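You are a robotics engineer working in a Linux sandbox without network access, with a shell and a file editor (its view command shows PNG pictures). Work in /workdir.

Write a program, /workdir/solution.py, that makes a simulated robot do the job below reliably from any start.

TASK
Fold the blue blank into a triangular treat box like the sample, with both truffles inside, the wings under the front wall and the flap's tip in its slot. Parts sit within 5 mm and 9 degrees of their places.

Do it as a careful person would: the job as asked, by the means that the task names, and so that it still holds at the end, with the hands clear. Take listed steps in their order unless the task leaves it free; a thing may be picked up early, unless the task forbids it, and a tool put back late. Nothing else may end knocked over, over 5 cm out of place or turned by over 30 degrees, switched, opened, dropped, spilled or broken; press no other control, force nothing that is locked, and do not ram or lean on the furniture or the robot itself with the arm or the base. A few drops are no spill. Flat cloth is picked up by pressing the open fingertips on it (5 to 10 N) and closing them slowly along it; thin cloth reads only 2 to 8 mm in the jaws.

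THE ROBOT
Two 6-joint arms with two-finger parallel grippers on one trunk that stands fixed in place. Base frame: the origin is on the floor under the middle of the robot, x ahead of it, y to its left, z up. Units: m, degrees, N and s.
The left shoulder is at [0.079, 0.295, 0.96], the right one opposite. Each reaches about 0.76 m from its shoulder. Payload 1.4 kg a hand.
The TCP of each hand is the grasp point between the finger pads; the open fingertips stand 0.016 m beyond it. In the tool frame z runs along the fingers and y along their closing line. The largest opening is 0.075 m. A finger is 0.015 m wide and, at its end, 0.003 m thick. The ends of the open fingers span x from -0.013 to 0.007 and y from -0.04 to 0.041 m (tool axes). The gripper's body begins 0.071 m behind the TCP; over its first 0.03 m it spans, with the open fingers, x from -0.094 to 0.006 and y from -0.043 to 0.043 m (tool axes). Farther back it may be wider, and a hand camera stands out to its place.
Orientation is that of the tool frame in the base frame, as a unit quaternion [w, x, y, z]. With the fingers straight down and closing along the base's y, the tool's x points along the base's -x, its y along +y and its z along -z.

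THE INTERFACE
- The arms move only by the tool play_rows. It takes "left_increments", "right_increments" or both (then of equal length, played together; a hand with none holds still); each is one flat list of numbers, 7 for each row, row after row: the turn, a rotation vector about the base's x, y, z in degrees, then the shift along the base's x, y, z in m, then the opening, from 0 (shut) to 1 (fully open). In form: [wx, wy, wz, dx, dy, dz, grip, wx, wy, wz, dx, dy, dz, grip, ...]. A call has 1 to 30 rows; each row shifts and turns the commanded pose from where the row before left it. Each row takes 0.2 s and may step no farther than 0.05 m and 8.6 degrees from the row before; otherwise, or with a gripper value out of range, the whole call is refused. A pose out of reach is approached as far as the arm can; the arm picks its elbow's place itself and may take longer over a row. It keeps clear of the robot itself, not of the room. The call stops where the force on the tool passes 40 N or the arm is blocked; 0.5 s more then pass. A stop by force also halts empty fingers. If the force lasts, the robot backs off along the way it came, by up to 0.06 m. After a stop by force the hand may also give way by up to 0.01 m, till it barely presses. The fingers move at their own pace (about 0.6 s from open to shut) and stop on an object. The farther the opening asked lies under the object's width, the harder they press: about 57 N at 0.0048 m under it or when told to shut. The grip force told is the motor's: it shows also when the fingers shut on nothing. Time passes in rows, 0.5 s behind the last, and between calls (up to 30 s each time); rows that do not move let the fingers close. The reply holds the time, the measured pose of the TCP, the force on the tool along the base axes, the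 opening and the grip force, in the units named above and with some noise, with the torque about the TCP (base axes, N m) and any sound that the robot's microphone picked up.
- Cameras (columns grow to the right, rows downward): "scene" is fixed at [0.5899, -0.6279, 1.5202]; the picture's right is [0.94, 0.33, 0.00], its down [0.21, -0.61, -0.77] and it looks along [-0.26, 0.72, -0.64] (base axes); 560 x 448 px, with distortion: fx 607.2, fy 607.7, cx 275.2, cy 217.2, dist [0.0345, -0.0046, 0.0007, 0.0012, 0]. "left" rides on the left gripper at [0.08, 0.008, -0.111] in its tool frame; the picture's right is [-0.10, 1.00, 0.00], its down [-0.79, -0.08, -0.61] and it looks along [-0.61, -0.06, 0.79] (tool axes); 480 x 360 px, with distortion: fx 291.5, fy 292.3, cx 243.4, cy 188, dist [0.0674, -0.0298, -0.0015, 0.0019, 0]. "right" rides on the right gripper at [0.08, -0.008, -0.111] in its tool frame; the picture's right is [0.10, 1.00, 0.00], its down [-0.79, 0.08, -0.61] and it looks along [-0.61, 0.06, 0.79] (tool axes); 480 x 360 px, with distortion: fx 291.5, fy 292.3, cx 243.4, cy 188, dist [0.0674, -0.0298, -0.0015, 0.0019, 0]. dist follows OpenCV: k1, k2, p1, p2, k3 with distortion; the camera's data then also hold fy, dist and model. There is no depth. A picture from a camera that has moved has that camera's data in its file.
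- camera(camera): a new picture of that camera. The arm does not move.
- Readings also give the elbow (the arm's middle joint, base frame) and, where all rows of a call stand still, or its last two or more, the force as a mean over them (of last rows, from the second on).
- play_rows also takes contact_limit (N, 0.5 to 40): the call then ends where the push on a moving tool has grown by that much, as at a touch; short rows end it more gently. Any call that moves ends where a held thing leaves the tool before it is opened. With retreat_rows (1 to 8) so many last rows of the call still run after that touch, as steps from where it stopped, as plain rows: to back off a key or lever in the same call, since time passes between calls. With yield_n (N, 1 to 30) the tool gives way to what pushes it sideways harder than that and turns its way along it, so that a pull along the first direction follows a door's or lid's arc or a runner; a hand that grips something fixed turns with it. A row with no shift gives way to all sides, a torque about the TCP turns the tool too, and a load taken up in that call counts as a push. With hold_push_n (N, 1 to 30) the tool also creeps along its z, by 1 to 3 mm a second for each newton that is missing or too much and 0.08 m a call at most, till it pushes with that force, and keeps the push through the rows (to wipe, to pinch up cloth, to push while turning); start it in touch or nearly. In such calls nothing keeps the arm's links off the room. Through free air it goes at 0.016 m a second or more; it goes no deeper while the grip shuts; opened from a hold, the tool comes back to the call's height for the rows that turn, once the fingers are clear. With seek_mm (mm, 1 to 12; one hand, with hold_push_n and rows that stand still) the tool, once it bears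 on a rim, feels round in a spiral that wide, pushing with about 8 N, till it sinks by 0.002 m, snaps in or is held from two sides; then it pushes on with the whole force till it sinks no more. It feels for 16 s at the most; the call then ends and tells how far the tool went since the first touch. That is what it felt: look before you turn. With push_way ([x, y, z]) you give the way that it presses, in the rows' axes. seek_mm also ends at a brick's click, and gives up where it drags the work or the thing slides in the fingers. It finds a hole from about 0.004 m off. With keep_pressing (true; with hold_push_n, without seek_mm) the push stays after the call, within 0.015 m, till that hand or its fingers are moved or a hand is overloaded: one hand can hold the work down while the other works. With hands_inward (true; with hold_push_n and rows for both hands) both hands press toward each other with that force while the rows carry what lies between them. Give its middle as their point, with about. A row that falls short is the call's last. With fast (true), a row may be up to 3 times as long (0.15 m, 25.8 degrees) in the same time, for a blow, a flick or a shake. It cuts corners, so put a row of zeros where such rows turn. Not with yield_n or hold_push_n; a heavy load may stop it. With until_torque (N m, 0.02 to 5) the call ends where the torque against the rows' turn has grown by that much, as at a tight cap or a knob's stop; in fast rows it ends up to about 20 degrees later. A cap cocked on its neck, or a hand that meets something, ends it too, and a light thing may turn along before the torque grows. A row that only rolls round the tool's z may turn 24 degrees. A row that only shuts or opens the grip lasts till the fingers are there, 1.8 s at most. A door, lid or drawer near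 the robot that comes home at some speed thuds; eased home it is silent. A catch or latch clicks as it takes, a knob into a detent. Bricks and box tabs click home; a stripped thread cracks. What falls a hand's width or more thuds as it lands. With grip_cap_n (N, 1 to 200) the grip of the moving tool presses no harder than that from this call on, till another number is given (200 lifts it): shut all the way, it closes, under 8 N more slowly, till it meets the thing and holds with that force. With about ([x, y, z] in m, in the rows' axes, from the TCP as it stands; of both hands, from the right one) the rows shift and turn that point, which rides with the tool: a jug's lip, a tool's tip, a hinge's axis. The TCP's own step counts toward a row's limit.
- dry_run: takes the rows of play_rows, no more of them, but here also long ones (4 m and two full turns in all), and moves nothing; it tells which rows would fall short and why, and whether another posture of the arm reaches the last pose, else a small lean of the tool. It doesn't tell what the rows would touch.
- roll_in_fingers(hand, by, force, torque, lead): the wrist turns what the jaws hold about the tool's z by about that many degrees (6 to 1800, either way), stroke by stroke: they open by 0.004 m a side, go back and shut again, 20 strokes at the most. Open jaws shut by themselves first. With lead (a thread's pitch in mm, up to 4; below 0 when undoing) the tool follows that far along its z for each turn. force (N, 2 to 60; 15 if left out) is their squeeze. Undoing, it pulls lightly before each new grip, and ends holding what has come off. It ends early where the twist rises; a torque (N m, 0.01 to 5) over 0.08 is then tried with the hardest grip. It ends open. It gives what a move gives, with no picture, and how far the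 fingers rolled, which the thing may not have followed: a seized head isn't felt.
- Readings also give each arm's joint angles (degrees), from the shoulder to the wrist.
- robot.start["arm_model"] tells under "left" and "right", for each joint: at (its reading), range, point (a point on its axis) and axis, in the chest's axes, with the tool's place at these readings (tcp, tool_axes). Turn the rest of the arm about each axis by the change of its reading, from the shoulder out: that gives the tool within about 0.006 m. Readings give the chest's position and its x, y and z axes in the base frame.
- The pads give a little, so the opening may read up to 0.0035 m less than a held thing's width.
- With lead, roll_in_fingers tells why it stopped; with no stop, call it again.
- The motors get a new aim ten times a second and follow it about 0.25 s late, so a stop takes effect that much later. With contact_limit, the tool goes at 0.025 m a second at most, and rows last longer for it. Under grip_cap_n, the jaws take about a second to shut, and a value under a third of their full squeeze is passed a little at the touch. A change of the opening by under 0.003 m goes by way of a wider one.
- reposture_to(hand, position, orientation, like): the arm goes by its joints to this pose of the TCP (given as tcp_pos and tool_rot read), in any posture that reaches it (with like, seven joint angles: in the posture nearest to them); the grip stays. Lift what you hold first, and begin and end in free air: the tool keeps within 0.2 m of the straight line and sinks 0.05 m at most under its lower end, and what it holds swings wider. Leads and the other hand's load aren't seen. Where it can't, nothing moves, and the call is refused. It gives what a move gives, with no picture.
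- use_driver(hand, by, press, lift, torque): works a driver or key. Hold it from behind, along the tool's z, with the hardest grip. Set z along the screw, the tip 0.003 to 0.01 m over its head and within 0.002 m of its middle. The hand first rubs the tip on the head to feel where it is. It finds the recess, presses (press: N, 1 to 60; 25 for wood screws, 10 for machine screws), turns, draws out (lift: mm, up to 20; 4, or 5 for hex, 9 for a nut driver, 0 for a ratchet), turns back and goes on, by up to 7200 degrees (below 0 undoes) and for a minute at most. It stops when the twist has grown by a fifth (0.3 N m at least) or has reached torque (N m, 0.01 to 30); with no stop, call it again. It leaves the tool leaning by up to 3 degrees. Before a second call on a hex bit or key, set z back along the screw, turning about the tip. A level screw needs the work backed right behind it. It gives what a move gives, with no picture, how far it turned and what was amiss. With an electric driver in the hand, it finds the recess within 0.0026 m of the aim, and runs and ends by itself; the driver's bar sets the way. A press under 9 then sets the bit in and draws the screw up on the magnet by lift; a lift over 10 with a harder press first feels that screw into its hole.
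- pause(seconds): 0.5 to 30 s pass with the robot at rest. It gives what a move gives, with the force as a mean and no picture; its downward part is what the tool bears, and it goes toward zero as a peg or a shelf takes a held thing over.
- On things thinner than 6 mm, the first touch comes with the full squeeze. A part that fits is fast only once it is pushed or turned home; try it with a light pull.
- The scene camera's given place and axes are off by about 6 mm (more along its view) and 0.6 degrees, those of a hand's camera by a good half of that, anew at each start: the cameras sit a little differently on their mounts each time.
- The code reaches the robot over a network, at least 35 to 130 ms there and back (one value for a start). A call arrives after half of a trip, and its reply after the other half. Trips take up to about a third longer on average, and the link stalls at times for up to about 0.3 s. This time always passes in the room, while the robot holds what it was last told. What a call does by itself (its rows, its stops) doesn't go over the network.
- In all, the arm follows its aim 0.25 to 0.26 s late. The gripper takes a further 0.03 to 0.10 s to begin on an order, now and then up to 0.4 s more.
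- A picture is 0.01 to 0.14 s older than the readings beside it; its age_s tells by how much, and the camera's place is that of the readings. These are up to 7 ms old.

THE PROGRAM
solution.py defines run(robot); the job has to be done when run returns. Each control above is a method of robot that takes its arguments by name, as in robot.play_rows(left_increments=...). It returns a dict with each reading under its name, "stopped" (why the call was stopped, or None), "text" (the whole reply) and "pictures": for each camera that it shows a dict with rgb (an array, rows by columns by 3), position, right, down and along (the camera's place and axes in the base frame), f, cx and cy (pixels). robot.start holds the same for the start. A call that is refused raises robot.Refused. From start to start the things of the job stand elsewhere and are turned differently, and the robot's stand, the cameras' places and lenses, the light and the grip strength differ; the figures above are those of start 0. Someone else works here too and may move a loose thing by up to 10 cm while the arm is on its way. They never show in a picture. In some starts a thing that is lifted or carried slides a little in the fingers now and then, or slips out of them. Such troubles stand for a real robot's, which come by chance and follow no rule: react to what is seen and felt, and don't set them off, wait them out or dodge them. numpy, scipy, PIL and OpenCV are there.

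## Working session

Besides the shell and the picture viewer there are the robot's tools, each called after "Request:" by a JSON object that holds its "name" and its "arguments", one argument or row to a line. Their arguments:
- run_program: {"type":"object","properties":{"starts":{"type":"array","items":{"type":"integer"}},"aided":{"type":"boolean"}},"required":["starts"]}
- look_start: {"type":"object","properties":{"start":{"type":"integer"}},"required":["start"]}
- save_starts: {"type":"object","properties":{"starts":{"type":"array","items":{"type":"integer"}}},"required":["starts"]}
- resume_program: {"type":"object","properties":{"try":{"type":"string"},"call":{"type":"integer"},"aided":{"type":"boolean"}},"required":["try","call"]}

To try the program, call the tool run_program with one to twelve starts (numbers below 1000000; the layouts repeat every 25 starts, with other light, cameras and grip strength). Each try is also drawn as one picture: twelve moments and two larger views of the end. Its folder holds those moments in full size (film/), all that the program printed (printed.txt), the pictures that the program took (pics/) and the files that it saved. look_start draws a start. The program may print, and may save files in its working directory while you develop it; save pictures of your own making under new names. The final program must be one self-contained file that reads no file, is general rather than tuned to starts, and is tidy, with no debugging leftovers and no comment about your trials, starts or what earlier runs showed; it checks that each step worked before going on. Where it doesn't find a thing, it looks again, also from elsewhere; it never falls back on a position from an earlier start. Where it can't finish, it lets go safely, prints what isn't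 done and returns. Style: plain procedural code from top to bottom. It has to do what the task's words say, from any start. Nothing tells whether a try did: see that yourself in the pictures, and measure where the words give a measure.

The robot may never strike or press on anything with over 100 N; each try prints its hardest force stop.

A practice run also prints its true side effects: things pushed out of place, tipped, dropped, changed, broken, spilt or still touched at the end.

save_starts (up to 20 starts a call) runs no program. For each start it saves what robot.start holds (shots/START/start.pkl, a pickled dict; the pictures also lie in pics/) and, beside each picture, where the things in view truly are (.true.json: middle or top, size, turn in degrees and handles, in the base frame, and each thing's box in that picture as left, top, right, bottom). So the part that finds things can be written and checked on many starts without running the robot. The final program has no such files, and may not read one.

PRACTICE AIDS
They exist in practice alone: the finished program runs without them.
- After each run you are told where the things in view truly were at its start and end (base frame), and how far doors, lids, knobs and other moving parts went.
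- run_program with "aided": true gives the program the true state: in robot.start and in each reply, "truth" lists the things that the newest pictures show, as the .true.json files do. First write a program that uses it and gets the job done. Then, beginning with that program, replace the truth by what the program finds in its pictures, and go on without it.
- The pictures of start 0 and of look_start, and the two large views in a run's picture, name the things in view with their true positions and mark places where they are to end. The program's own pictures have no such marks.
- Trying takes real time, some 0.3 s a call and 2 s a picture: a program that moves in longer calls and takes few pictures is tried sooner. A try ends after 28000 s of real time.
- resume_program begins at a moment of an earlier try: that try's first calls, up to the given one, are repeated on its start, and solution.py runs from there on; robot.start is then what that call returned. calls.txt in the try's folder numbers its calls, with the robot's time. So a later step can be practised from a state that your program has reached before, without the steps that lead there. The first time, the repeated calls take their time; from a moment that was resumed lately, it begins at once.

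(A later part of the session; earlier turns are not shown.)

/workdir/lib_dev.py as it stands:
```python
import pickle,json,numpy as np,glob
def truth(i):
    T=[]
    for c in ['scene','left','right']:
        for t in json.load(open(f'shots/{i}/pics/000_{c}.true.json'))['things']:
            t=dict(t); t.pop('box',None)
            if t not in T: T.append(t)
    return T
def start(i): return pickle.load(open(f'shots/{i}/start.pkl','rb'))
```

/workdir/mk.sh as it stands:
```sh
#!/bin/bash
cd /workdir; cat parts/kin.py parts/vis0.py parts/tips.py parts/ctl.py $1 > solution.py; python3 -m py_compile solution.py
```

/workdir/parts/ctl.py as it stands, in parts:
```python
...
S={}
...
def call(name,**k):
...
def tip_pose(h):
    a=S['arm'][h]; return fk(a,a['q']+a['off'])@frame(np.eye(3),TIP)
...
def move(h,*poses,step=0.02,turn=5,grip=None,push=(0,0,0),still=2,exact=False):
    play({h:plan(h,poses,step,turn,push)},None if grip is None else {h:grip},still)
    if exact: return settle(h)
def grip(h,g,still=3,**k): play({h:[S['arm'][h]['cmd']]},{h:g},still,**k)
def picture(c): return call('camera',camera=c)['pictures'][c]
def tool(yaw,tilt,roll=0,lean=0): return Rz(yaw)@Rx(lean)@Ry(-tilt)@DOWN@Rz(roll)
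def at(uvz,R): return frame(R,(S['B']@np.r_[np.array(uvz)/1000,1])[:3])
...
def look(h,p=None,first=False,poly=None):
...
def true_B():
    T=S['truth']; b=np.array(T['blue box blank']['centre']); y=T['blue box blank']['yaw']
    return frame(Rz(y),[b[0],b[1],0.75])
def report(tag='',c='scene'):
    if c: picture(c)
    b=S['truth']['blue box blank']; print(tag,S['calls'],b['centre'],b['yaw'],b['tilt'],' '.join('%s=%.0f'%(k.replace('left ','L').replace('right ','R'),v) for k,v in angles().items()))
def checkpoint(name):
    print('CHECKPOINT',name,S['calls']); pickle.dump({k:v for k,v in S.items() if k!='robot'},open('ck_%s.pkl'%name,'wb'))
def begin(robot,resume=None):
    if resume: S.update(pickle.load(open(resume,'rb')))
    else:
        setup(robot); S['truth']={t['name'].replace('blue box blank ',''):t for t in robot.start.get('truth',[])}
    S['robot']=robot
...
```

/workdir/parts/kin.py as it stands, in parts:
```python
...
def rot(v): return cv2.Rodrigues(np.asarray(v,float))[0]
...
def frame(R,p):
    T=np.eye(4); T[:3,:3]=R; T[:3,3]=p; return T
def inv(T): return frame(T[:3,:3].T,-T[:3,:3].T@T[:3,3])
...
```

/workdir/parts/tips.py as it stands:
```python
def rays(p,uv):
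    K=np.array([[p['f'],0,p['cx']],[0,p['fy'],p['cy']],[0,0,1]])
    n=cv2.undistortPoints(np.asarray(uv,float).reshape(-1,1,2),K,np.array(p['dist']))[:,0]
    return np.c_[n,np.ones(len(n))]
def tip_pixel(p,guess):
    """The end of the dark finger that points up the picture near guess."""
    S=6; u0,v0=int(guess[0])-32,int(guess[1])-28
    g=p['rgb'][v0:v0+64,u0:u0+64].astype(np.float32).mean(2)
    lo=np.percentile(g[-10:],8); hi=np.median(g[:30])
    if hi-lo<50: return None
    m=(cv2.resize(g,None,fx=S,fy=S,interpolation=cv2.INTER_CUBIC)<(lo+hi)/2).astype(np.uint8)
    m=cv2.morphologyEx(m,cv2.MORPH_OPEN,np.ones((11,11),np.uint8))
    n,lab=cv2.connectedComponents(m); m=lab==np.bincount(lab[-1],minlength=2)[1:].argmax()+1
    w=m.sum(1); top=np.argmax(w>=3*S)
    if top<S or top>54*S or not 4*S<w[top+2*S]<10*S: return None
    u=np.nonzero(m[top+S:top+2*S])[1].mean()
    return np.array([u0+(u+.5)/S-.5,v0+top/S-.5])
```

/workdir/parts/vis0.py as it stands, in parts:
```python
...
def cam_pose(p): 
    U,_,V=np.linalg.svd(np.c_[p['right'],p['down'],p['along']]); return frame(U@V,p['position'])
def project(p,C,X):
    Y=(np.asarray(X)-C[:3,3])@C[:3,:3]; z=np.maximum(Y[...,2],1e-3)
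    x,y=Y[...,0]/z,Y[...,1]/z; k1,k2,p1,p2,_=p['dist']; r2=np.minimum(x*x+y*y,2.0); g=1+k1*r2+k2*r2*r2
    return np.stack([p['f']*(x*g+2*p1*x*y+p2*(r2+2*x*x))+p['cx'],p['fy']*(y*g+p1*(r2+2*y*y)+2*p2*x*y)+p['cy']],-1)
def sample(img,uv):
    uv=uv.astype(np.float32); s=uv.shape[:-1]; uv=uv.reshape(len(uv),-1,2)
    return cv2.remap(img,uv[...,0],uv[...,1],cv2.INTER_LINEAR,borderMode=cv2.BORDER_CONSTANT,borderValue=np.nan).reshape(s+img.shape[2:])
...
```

Request:
{"name": "resume_program", "arguments": {
  "try": "runs/007_start17",
  "call": 19,
  "aided": true
}}

```text
start 17: the program ran to its end; ended at 75 s after 31 calls; force stops 0; side effects: none; picture: runs/013_start17/film.png
truly, at the start (base frame, m): blue box blank middle [0.421, 0.11, 0.751], turned 6.0 degrees; gold truffle middle [0.416, -0.143, 0.764], turned -86.0 degrees; gold truffle middle [0.423, -0.214, 0.764], turned -85.0 degrees; blue box blank left end middle [0.352, 0.104, 0.751], turned to 0.0 degrees (shut 90.0, open 0.0); blue box blank left wing middle [0.342, 0.076, 0.751], turned to 0.0 degrees (shut 90.0, open 0.0); blue box blank back middle [0.414, 0.181, 0.751], turned to 0.0 degrees (shut 120.0, open 0.0); blue box blank front middle [0.428, 0.042, 0.751], turned to 0.0 degrees (shut 120.0, open 0.0); blue box blank flap middle [0.408, 0.234, 0.751], turned to 0.0 degrees (shut 120.0, open 0.0); blue box blank right end middle [0.49, 0.118, 0.751], turned to 0.0 degrees (shut 90.0, open 0.0); blue box blank tip middle [0.405, 0.265, 0.751], turned to 0.0 degrees (shut 90.0, open 0.0); blue box blank right wing middle [0.506, 0.093, 0.751], turned to 0.0 degrees (shut 90.0, open 0.0); ruler middle [0.42, -0.58, 0.751], turned -10.0 degrees; finished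 sample box middle [0.474, 0.365, 0.782], turned -92.0 degrees; truffle dish middle [0.42, -0.185, 0.754], turned -85.0 degrees; base of the mint box middle [0.673, 0.093, 0.774], turned to -0.0 degrees (shut 0.0, open 19.0); right side of the mint box middle [0.677, 0.058, 0.766], turned to 0.0 degrees (shut 0.0, open 19.0)
truly, at the end (base frame, m): blue box blank middle [0.461, 0.118, 0.751], turned 5.0 degrees; gold truffle middle [0.416, -0.143, 0.764], turned -86.0 degrees; gold truffle middle [0.423, -0.214, 0.764], turned -85.0 degrees; blue box blank right wing middle [0.546, 0.099, 0.751], turned to 1.1 degrees (shut 90.0, open 0.0); blue box blank right end middle [0.53, 0.125, 0.751], turned to 0.0 degrees (shut 90.0, open 0.0); blue box blank front middle [0.468, 0.049, 0.751], turned to 0.6 degrees (shut 120.0, open 0.0); blue box blank back middle [0.455, 0.189, 0.751], turned to -0.0 degrees (shut 120.0, open 0.0); base of the mint box middle [0.673, 0.093, 0.774], turned to -0.0 degrees (shut 0.0, open 19.0); right side of the mint box middle [0.677, 0.058, 0.766], turned to 0.0 degrees (shut 0.0, open 19.0); blue box blank left end middle [0.393, 0.112, 0.751], turned to 0.1 degrees (shut 90.0, open 0.0); truffle dish middle [0.42, -0.185, 0.754], turned -85.0 degrees; front of the mint box middle [0.696, 0.071, 0.78], turned to -0.0 degrees (shut 0.0, open 19.0); blue box blank left wing middle [0.382, 0.084, 0.751], turned to 0.0 degrees (shut 90.0, open 0.0); taped front base flap of the blue box middle [0.699, 0.161, 0.77], turned to 0.1 degrees (shut 90.0, open 0.0); blue box blank flap middle [0.45, 0.242, 0.751], turned to 0.0 degrees (shut 120.0, open 0.0); right front gusset of the mint box middle [0.697, 0.045, 0.767], turned to 0.0 degrees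 (shut 0.0, open -90.0)
truly, parts that move: blue box blank left end turns from 90 (shut) to 0 (open) degrees: 0 at the start, 0 to 0.1 on the way, 0.1 at the end; blue box blank left wing turns from 90 (shut) to 0 (open) degrees: 0 at the start, 0 to 0 on the way, 0 at the end; blue box blank back turns from 120 (shut) to 0 (open) degrees: 0 at the start, 0 to 0 on the way, -0 at the end; blue box blank front turns from 120 (shut) to 0 (open) degrees: 0 at the start, 0 to 0.6 on the way, 0.6 at the end; blue box blank flap turns from 120 (shut) to 0 (open) degrees: 0 at the start, 0 to 0 on the way, 0 at the end; blue box blank right end turns from 90 (shut) to 0 (open) degrees: 0 at the start, 0 to 0.1 on the way, 0 at the end; blue box blank tip turns from 90 (shut) to 0 (open) degrees: 0 at the start, 0 to 0 on the way, -0 at the end; blue box blank right wing turns from 90 (shut) to 0 (open) degrees: 0 at the start, 0 to 1.1 on the way, 1.1 at the end
left look 21 67 0.16 tip [ 71.8 -16.9  30. ] jump [ 0.3 -0.5  1.9]
left look 27 38 0.18 tip [ 71.2 -16.7   3.8] jump [ 0.9 -0.9 -0.6]
left look 29 44 0.17 tip [ 70.4 -15.2   3.4] jump [-2.2  0.8  1.6]
CHECKPOINT down 29
(array([ 64.6, -16.8,   2.9]), 0.0, 7.8) 31 [0.43, 0.111, 0.751] 6.0 0 Lend=0 Lwing=0 Rend=0 Rwing=1 front=0 back=0 flap=0 tip=-0
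(5, array([ 78.1, -14.6,   1.8]), 0.0) 33 [0.443, 0.113, 0.751] 6.0 0 Lend=0 Lwing=0 Rend=0 Rwing=1 front=0 back=0 flap=0 tip=-0
(10, array([ 79.1, -15.6,   3. ]), 0.0) 35 [0.443, 0.113, 0.751] 6.0 0 Lend=0 Lwing=0 Rend=0 Rwing=1 front=0 back=0 flap=0 tip=-0
(20, array([ 83.5, -15.5,   3.1]), 0.0) 37 [0.448, 0.115, 0.751] 6.0 0 Lend=0 Lwing=0 Rend=0 Rwing=1 front=0 back=0 flap=0 tip=-0
(30, array([ 90.6, -15.7,   3.4]), 0.0) 39 [0.455, 0.116, 0.751] 6.0 0 Lend=0 Lwing=0 Rend=0 Rwing=1 front=0 back=0 flap=0 tip=-0
(40, array([ 95.2, -15.4,   3.4]), 0.0) 41 [0.461, 0.117, 0.751] 6.0 0 Lend=0 Lwing=0 Rend=0 Rwing=1 front=0 back=-0 flap=0 tip=-0
(50, array([ 97.5, -15.6,   2. ]), 0.0) 43 [0.463, 0.118, 0.751] 6.0 0 Lend=0 Lwing=0 Rend=0 Rwing=1 front=0 back=-0 flap=0 tip=-0
 44 [0.463, 0.118, 0.751] 6.0 0 Lend=0 Lwing=0 Rend=0 Rwing=1 front=0 back=-0 flap=0 tip=-0
open 46 [0.463, 0.117, 0.751] 6.0 0 Lend=0 Lwing=0 Rend=0 Rwing=1 front=1 back=-0 flap=0 tip=-0
up 48 [0.461, 0.118, 0.751] 5.0 0 Lend=0 Lwing=0 Rend=0 Rwing=1 front=1 back=-0 flap=0 tip=-0
 50 [0.461, 0.118, 0.751] 5.0 0 Lend=0 Lwing=0 Rend=0 Rwing=1 front=1 back=-0 flap=0 tip=-0
```

```bash
cd /workdir; cat > e2.py <<'E'
def run(robot):
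    begin(robot,'/workdir/runs/007_start17/ck_cal.pkl')
    h='left'; U=S['B'][:3,0]; V=S['B'][:3,1]
    R0=tool(-84,0)
    def P(b,lean,w,z=0):
        R=rot(-V*np.radians(lean))@R0; d=rot(-V*np.radians(lean))@U
        return frame(R,at([b,-15,z],R)[:3,3]+d*w/2000)
    def tips():
        T=inv(S['B'])@tip_pose(h); w=S['last'][h+'_width']/2
        return [((T[:3,3]+s*w*T[:3,1])*1000).round(1) for s in(-1,1)]
    move(h,P(33,-3,75,60),P(33,-3,75,25),grip=1); look(h); move(h,P(33,-3,75,8),exact=True); look(h); print(tips())
    move(h,P(33,-3,75,0),step=0.002,push=(0,0,-4)); look(h); print(tips())
    checkpoint('down')
    move(h,P(35,-3,68,0),push=(0,0,-4),grip=68/75); look(h); print(tips())
    for lean,w in ((4,64.8),(12,61.6),(22,58.4),(34,55.2)):
        move(h,P(103-w,lean,w),turn=8,push=(0,0,-4),grip=w/75)
        report((lean,tips()),h)
    move(h,P(48,45,55.2),push=(0,0,-4)); report((lean,tips()),h)
    report()
    grip(h,1); report('open',h)
    move(h,P(45,45,75,40)); report('up',h); call('pause',seconds=10); report()
E
./mk.sh e2.py
```

```text
(no output)
```

Request:
{"name": "resume_program", "arguments": {
  "try": "runs/007_start17",
  "call": 19,
  "aided": true
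}}

```text
start 17: the program ran to its end; ended at 63 s after 27 calls; force stops 0; side effects: none; picture: runs/014_start17/film.png
truly, at the start (base frame, m): blue box blank middle [0.421, 0.11, 0.751], turned 6.0 degrees; gold truffle middle [0.416, -0.143, 0.764], turned -86.0 degrees; gold truffle middle [0.423, -0.214, 0.764], turned -85.0 degrees; blue box blank left end middle [0.352, 0.104, 0.751], turned to 0.0 degrees (shut 90.0, open 0.0); blue box blank left wing middle [0.342, 0.076, 0.751], turned to 0.0 degrees (shut 90.0, open 0.0); blue box blank back middle [0.414, 0.181, 0.751], turned to 0.0 degrees (shut 120.0, open 0.0); blue box blank front middle [0.428, 0.042, 0.751], turned to 0.0 degrees (shut 120.0, open 0.0); blue box blank flap middle [0.408, 0.234, 0.751], turned to 0.0 degrees (shut 120.0, open 0.0); blue box blank right end middle [0.49, 0.118, 0.751], turned to 0.0 degrees (shut 90.0, open 0.0); blue box blank tip middle [0.405, 0.265, 0.751], turned to 0.0 degrees (shut 90.0, open 0.0); blue box blank right wing middle [0.506, 0.093, 0.751], turned to 0.0 degrees (shut 90.0, open 0.0); ruler middle [0.42, -0.58, 0.751], turned -10.0 degrees; finished sample box middle [0.474, 0.365, 0.782], turned -92.0 degrees; truffle dish middle [0.42, -0.185, 0.754], turned -85.0 degrees; base of the mint box middle [0.673, 0.093, 0.774], turned to -0.0 degrees (shut 0.0, open 19.0); right side of the mint box middle [0.677, 0.058, 0.766], turned to 0.0 degrees (shut 0.0, open 19.0)
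truly, at the end (base frame, m): blue box blank middle [0.417, 0.117, 0.751], turned 6.0 degrees; gold truffle middle [0.416, -0.143, 0.764], turned -86.0 degrees; gold truffle middle [0.423, -0.214, 0.764], turned -85.0 degrees; blue box blank right end middle [0.486, 0.125, 0.751], turned to 0.5 degrees (shut 90.0, open 0.0); blue box blank right wing middle [0.502, 0.1, 0.751], turned to 0.0 degrees (shut 90.0, open 0.0); blue box blank front middle [0.424, 0.048, 0.751], turned to 0.4 degrees (shut 120.0, open 0.0); blue box blank back middle [0.41, 0.188, 0.751], turned to 0.1 degrees (shut 120.0, open 0.0); blue box blank left end middle [0.348, 0.11, 0.751], turned to 0.4 degrees (shut 90.0, open 0.0); blue box blank left wing middle [0.338, 0.082, 0.751], turned to -0.0 degrees (shut 90.0, open 0.0); truffle dish middle [0.42, -0.185, 0.754], turned -85.0 degrees; blue box blank flap middle [0.404, 0.24, 0.751], turned to 0.0 degrees (shut 120.0, open 0.0); blue box blank tip middle [0.401, 0.272, 0.751], turned to -0.0 degrees (shut 90.0, open 0.0); base of the mint box middle [0.673, 0.093, 0.774], turned to -0.0 degrees (shut 0.0, open 19.0); right side of the mint box middle [0.677, 0.058, 0.766], turned to 0.0 degrees (shut 0.0, open 19.0); front of the mint box middle [0.696, 0.071, 0.78], turned to -0.0 degrees (shut 0.0, open 19.0); right back gusset of the mint box middle [0.693, 0.048, 0.75], turned to -0.1 degrees (shut 0.0, open 90.0)
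truly, parts that move: blue box blank left end turns from 90 (shut) to 0 (open) degrees: 0 at the start, 0 to 0.4 on the way, 0.4 at the end; blue box blank left wing turns from 90 (shut) to 0 (open) degrees: 0 at the start, 0 to 0 on the way, -0 at the end; blue box blank back turns from 120 (shut) to 0 (open) degrees: 0 at the start, 0 to 0.2 on the way, 0.1 at the end; blue box blank front turns from 120 (shut) to 0 (open) degrees: 0 at the start, 0 to 0.4 on the way, 0.4 at the end; blue box blank flap turns from 120 (shut) to 0 (open) degrees: 0 at the start, 0 to 0 on the way, 0 at the end; blue box blank right end turns from 90 (shut) to 0 (open) degrees: 0 at the start, 0 to 0.5 on the way, 0.5 at the end; blue box blank tip turns from 90 (shut) to 0 (open) degrees: 0 at the start, 0 to 0 on the way, -0 at the end; blue box blank right wing turns from 90 (shut) to 0 (open) degrees: 0 at the start, 0 to 0 on the way, 0 at the end
left look 21 66 0.14 tip [ 72.3 -17.   29.9] jump [ 0.6 -0.8  2.4]
left look 25 46 0.18 tip [ 69.7 -15.7   5.5] jump [-1.9 -1.  -1. ]
[array([ 32.5, -15.5,   7.2]), array([106.9, -15.9,   3.8])]
left look 27 40 0.18 tip [ 73.7 -20.2   2.7] jump [1.  0.2 2.1]
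[array([ 36.6, -20. ,   3.9]), array([110.9, -20.5,   1.4])]
CHECKPOINT down 27
left look 29 39 0.1 tip [ 74.5 -21.4   1. ] jump [ 0.4 -2.1 -1.1]
[array([ 40.3, -21.2,   2.2]), array([108.8, -21.5,  -0.3])]
(4, [array([ 39.2, -20.9,   3.3]), array([103.3, -20.9,   8.1])]) 31 [0.416, 0.114, 0.751] 6.0 0 Lend=0 Lwing=0 Rend=0 Rwing=0 front=0 back=0 flap=0 tip=-0
(12, [array([ 37.9, -19.1,   3.6]), array([ 98. , -19.6,  15.7])]) 33 [0.414, 0.116, 0.751] 6.0 0 Lend=0 Lwing=0 Rend=0 Rwing=0 front=0 back=0 flap=0 tip=-0
(22, [array([ 39.5, -19.2,   3.8]), array([ 93.8, -19.4,  24.7])]) 35 [0.415, 0.117, 0.751] 6.0 0 Lend=0 Lwing=-0 Rend=0 Rwing=0 front=0 back=0 flap=0 tip=-0
(34, [array([ 41.8, -19. ,   3.9]), array([ 88. , -19.3,  33.8])]) 37 [0.416, 0.117, 0.751] 6.0 0 Lend=0 Lwing=-0 Rend=0 Rwing=0 front=0 back=0 flap=0 tip=-0
(34, [array([ 41.8, -19.6,   4. ]), array([ 81.2, -20. ,  42.4])]) 39 [0.417, 0.117, 0.751] 6.0 0 Lend=0 Lwing=-0 Rend=0 Rwing=0 front=0 back=0 flap=0 tip=-0
 40 [0.417, 0.117, 0.751] 6.0 0 Lend=0 Lwing=-0 Rend=0 Rwing=0 front=0 back=0 flap=0 tip=-0
open 42 [0.417, 0.117, 0.751] 6.0 0 Lend=0 Lwing=-0 Rend=0 Rwing=0 front=0 back=0 flap=0 tip=-0
up 44 [0.417, 0.117, 0.751] 6.0 0 Lend=0 Lwing=-0 Rend=0 Rwing=0 front=0 back=0 flap=0 tip=-0
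 46 [0.417, 0.117, 0.751] 6.0 0 Lend=0 Lwing=-0 Rend=0 Rwing=0 front=0 back=0 flap=0 tip=-0
```

```bash
cd /workdir
cat > top.py <<'E'
exec(open('parts/kin.py').read());exec(open('parts/vis0.py').read())
from lib_dev import *
import sys
o=[]
for i in map(int,sys.argv[1:]):
    p=start(i)['pictures']['scene']; S=500
    y,x=np.meshgrid(np.arange(0.6,-0.35,-1/S),np.arange(0.8,0.2,-1/S))
    im=np.nan_to_num(sample(p['rgb'].astype(np.float32),project(p,cam_pose(p),np.stack([x,y,0*x+0.75],-1)))).astype(np.uint8)[...,::-1].copy()
    for X in np.arange(0.25,0.8,0.05): cv2.line(im,(0,int((0.8-X)*S)),(15,int((0.8-X)*S)),(0,255,255)); cv2.putText(im,'%.2f'%X,(16,int((0.8-X)*S)+4),0,0.35,(0,255,255))
    cv2.line(im,(300,0),(300,300),(0,255,255)); cv2.putText(im,str(i),(440,15),0,0.5,(0,255,255)); o.append(im)
cv2.imwrite('a.png',np.vstack([np.hstack(o[i:i+3]) for i in range(0,len(o),3)]))
E
python3 top.py 17 0 2 9 12 13 14 15 22
```

```text
(no output)
```

View /workdir/a.png

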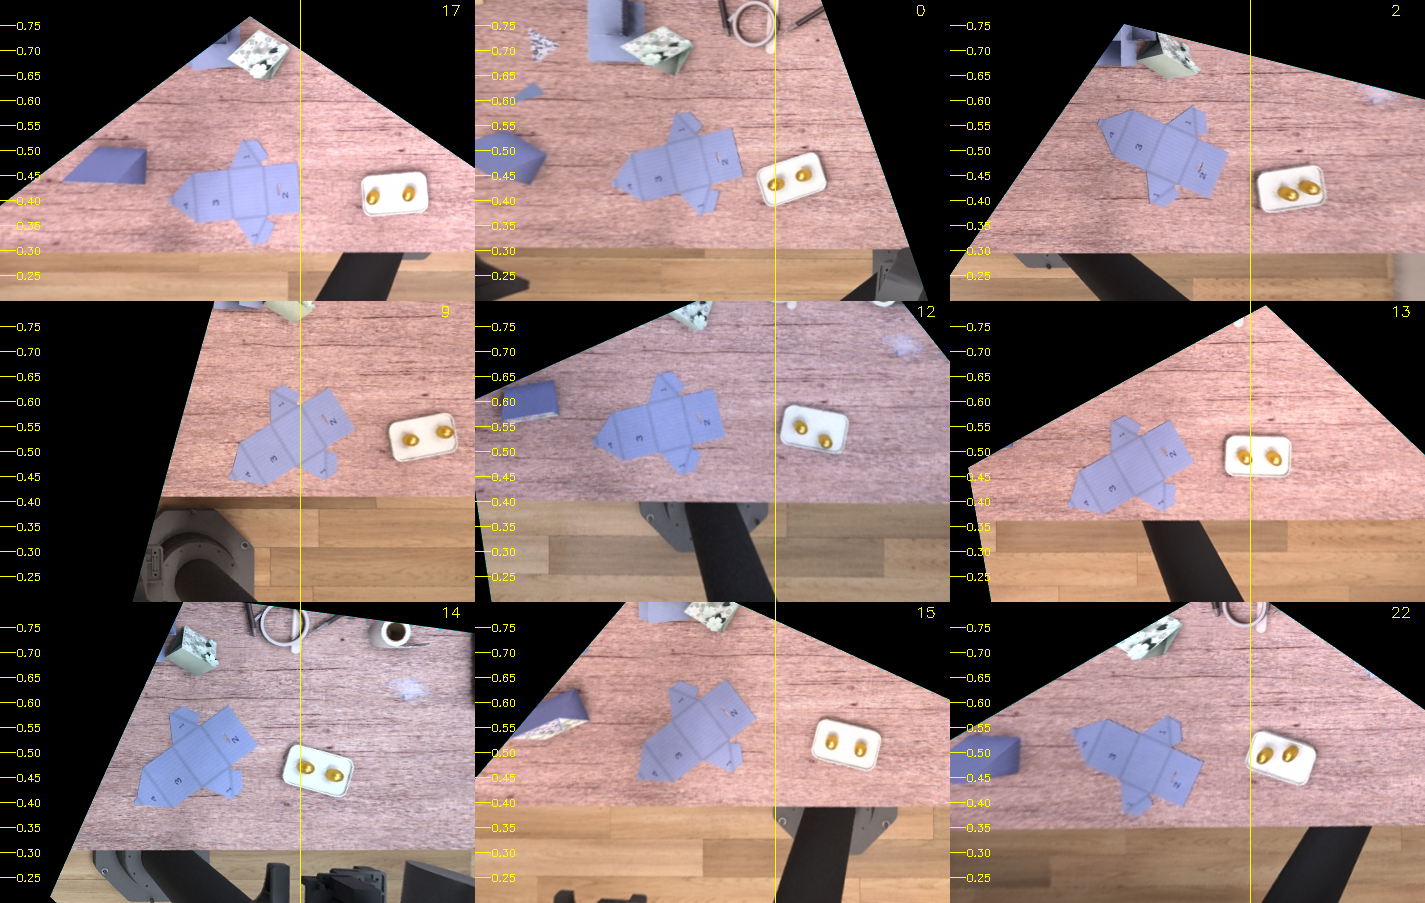

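```bash
cd /workdir
cat > e2.py <<'E'
def run(robot):
    begin(robot,'/workdir/runs/007_start17/ck_cal.pkl')
    h='left'; R=tool(6,10)
    move(h,at([0,0,30],R),grip=1); look(h); move(h,at([0,0,0],R),step=0.005,push=(0,0,-3))
    move(h,frame(tool(0,10),[0.362,0.12,0.75]),step=0.006,push=(-1,0,-3)); report('dragged',h)
    move(h,frame(tool(0,10),[0.362,0.12,0.79])); report('up',h); S['B']=true_B(); look(h,first=True)
    checkpoint('edge')
    def P(r,a,n=0,extra=0):
        s,c=np.sin(np.radians(a)),np.cos(np.radians(a))
        return at([-50-r*c+n*s,8,1+r*s+n*c],tool(0,90-a-extra,90))
    move(h,P(80,30,0,0),grip=0.6); look(h)
    move(h,at([-125,8,10],tool(0,60,90)),grip=0.6); look(h)
    move(h,at([-88,8,1],tool(0,60,90)),step=0.005); report('around',h); report()
    move(h,P(35,15,0,15),step=0.003,grip=0.25); report('lift',h)
    move(h,P(33,30),step=0.003,grip=0); report(('pinch',S['last']['left_width']),h); report()
    checkpoint('pinch')
    for a in (30,45,60,90,110,125):
        move(h,*[P(33,x) for x in np.linspace(max(30,a-30),a,5)],step=0.004,grip=0); report('at %d'%a,h)
        grip(h,0.6); report('open',h)
        if a==60: call('pause',seconds=20); report('later',h)
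        grip(h,0)
    report()
E
./mk.sh e2.py
```

```text
(no output)
```

Request:
{"name": "resume_program", "arguments": {
  "try": "runs/007_start17",
  "call": 19,
  "aided": true
}}

```text
start 17: the program crashed; ended at 103 s after 47 calls; force stops 0; side effects: none; picture: runs/015_start17/film.png
truly, at the start (base frame, m): blue box blank middle [0.421, 0.11, 0.751], turned 6.0 degrees; gold truffle middle [0.416, -0.143, 0.764], turned -86.0 degrees; gold truffle middle [0.423, -0.214, 0.764], turned -85.0 degrees; blue box blank left end middle [0.352, 0.104, 0.751], turned to 0.0 degrees (shut 90.0, open 0.0); blue box blank left wing middle [0.342, 0.076, 0.751], turned to 0.0 degrees (shut 90.0, open 0.0); blue box blank back middle [0.414, 0.181, 0.751], turned to 0.0 degrees (shut 120.0, open 0.0); blue box blank front middle [0.428, 0.042, 0.751], turned to 0.0 degrees (shut 120.0, open 0.0); blue box blank flap middle [0.408, 0.234, 0.751], turned to 0.0 degrees (shut 120.0, open 0.0); blue box blank right end middle [0.49, 0.118, 0.751], turned to 0.0 degrees (shut 90.0, open 0.0); blue box blank tip middle [0.405, 0.265, 0.751], turned to 0.0 degrees (shut 90.0, open 0.0); blue box blank right wing middle [0.506, 0.093, 0.751], turned to 0.0 degrees (shut 90.0, open 0.0); ruler middle [0.42, -0.58, 0.751], turned -10.0 degrees; finished sample box middle [0.474, 0.365, 0.782], turned -92.0 degrees; truffle dish middle [0.42, -0.185, 0.754], turned -85.0 degrees; base of the mint box middle [0.673, 0.093, 0.774], turned to -0.0 degrees (shut 0.0, open 19.0); right side of the mint box middle [0.677, 0.058, 0.766], turned to 0.0 degrees (shut 0.0, open 19.0)
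truly, at the end (base frame, m): blue box blank middle [0.391, 0.112, 0.751], turned 3.0 degrees; gold truffle middle [0.416, -0.143, 0.764], turned -86.0 degrees; gold truffle middle [0.423, -0.214, 0.764], turned -85.0 degrees; blue box blank left end middle [0.322, 0.108, 0.751], turned to 0.2 degrees (shut 90.0, open 0.0); blue box blank back middle [0.387, 0.183, 0.751], turned to 0.0 degrees (shut 120.0, open 0.0); blue box blank front middle [0.395, 0.043, 0.751], turned to 0.3 degrees (shut 120.0, open 0.0); blue box blank left wing middle [0.311, 0.081, 0.751], turned to 0.0 degrees (shut 90.0, open 0.0); blue box blank right end middle [0.461, 0.116, 0.751], turned to 0.1 degrees (shut 90.0, open 0.0); blue box blank right wing middle [0.475, 0.09, 0.751], turned to 0.0 degrees (shut 90.0, open 0.0); blue box blank flap middle [0.384, 0.236, 0.751], turned to 0.3 degrees (shut 120.0, open 0.0); truffle dish middle [0.42, -0.185, 0.754], turned -85.0 degrees; blue box blank tip middle [0.383, 0.267, 0.751], turned to -0.0 degrees (shut 90.0, open 0.0); finished sample box middle [0.474, 0.365, 0.782], turned -92.0 degrees; base of the mint box middle [0.673, 0.093, 0.774], turned to -0.0 degrees (shut 0.0, open 19.0); right side of the mint box middle [0.677, 0.058, 0.766], turned to 0.0 degrees (shut 0.0, open 19.0); right front gusset of the mint box middle [0.697, 0.045, 0.767], turned to 0.0 degrees (shut 0.0, open -90.0)
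truly, parts that move: blue box blank left end turns from 90 (shut) to 0 (open) degrees: 0 at the start, 0 to 0.2 on the way, 0.2 at the end; blue box blank left wing turns from 90 (shut) to 0 (open) degrees: 0 at the start, 0 to 0 on the way, 0 at the end; blue box blank back turns from 120 (shut) to 0 (open) degrees: 0 at the start, 0 to 0 on the way, 0 at the end; blue box blank front turns from 120 (shut) to 0 (open) degrees: 0 at the start, 0 to 0.3 on the way, 0.3 at the end; blue box blank flap turns from 120 (shut) to 0 (open) degrees: 0 at the start, 0 to 0.3 on the way, 0.3 at the end; blue box blank right end turns from 90 (shut) to 0 (open) degrees: 0 at the start, 0 to 0.1 on the way, 0.1 at the end; blue box blank tip turns from 90 (shut) to 0 (open) degrees: 0 at the start, 0 to 0 on the way, -0 at the end; blue box blank right wing turns from 90 (shut) to 0 (open) degrees: 0 at the start, 0 to 0 on the way, 0 at the end
.2   7.5  39.1] jump [-0.1  0.   0.1]
around 33 [0.391, 0.112, 0.751] 3.0 0 Lend=0 Lwing=0 Rend=0 Rwing=0 front=0 back=0 flap=0 tip=-0
 34 [0.391, 0.112, 0.751] 3.0 0 Lend=0 Lwing=0 Rend=0 Rwing=0 front=0 back=0 flap=0 tip=-0
lift 36 [0.391, 0.112, 0.751] 3.0 0 Lend=0 Lwing=0 Rend=0 Rwing=0 front=0 back=0 flap=0 tip=-0
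('pinch', 0.0) 38 [0.391, 0.112, 0.751] 3.0 0 Lend=0 Lwing=0 Rend=0 Rwing=0 front=0 back=0 flap=0 tip=-0
 39 [0.391, 0.112, 0.751] 3.0 0 Lend=0 Lwing=0 Rend=0 Rwing=0 front=0 back=0 flap=0 tip=-0
CHECKPOINT pinch 39
at 30 41 [0.391, 0.112, 0.751] 3.0 0 Lend=0 Lwing=0 Rend=0 Rwing=0 front=0 back=0 flap=0 tip=-0
open 43 [0.391, 0.112, 0.751] 3.0 0 Lend=0 Lwing=0 Rend=0 Rwing=0 front=0 back=0 flap=0 tip=-0
at 45 46 [0.391, 0.112, 0.751] 3.0 0 Lend=0 Lwing=0 Rend=0 Rwing=0 front=0 back=0 flap=0 tip=-0
open 48 [0.391, 0.112, 0.751] 3.0 0 Lend=0 Lwing=0 Rend=0 Rwing=0 front=0 back=0 flap=0 tip=-0
at 60 51 [0.391, 0.112, 0.751] 3.0 0 Lend=0 Lwing=0 Rend=0 Rwing=0 front=0 back=0 flap=0 tip=-0
open 53 [0.391, 0.112, 0.751] 3.0 0 Lend=0 Lwing=0 Rend=0 Rwing=0 front=0 back=0 flap=0 tip=-0
later 55 [0.391, 0.112, 0.751] 3.0 0 Lend=0 Lwing=0 Rend=0 Rwing=0 front=0 back=0 flap=0 tip=-0
at 90 58 [0.391, 0.112, 0.751] 3.0 0 Lend=0 Lwing=0 Rend=0 Rwing=0 front=0 back=0 flap=0 tip=-0
open 60 [0.391, 0.112, 0.751] 3.0 0 Lend=0 Lwing=0 Rend=0 Rwing=0 front=0 back=0 flap=0 tip=-0
at 110 63 [0.391, 0.112, 0.751] 3.0 0 Lend=0 Lwing=0 Rend=0 Rwing=0 front=0 back=0 flap=0 tip=-0
open 65 [0.391, 0.112, 0.751] 3.0 0 Lend=0 Lwing=0 Rend=0 Rwing=0 front=0 back=0 flap=0 tip=-0
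Traceback (most recent call last):
  File "solution.py", line 257, in run
    move(h,*[P(33,x) for x in np.linspace(max(30,a-30),a,5)],step=0.004,grip=0); report('at %d'%a,h)
    ~~~~^^^^^^^^^^^^^^^^^^^^^^^^^^^^^^^^^^^^^^^^^^^^^^^^^^^^^^^^^^^^^^^^^^^^^^^
  File "solution.py", line 196, in move
    play({h:plan(h,poses,step,turn,push)},None if grip is None else {h:grip},still)
            ~~~~^^^^^^^^^^^^^^^^^^^^^^^^
  File "solution.py", line 176, in plan
    if bad: raise RuntimeError('out of reach %s %s'%(h,np.degrees(bad[-1]).round()))
            ^^^^^^^^^^^^^^^^^^^^^^^^^^^^^^^^^^^^^^^^^^^^^^^^^^^^^^^^^^^^^^^^^^^^^^^^
RuntimeError: out of reach left [ 30.  66.  55.  91.  74. -64.]
```

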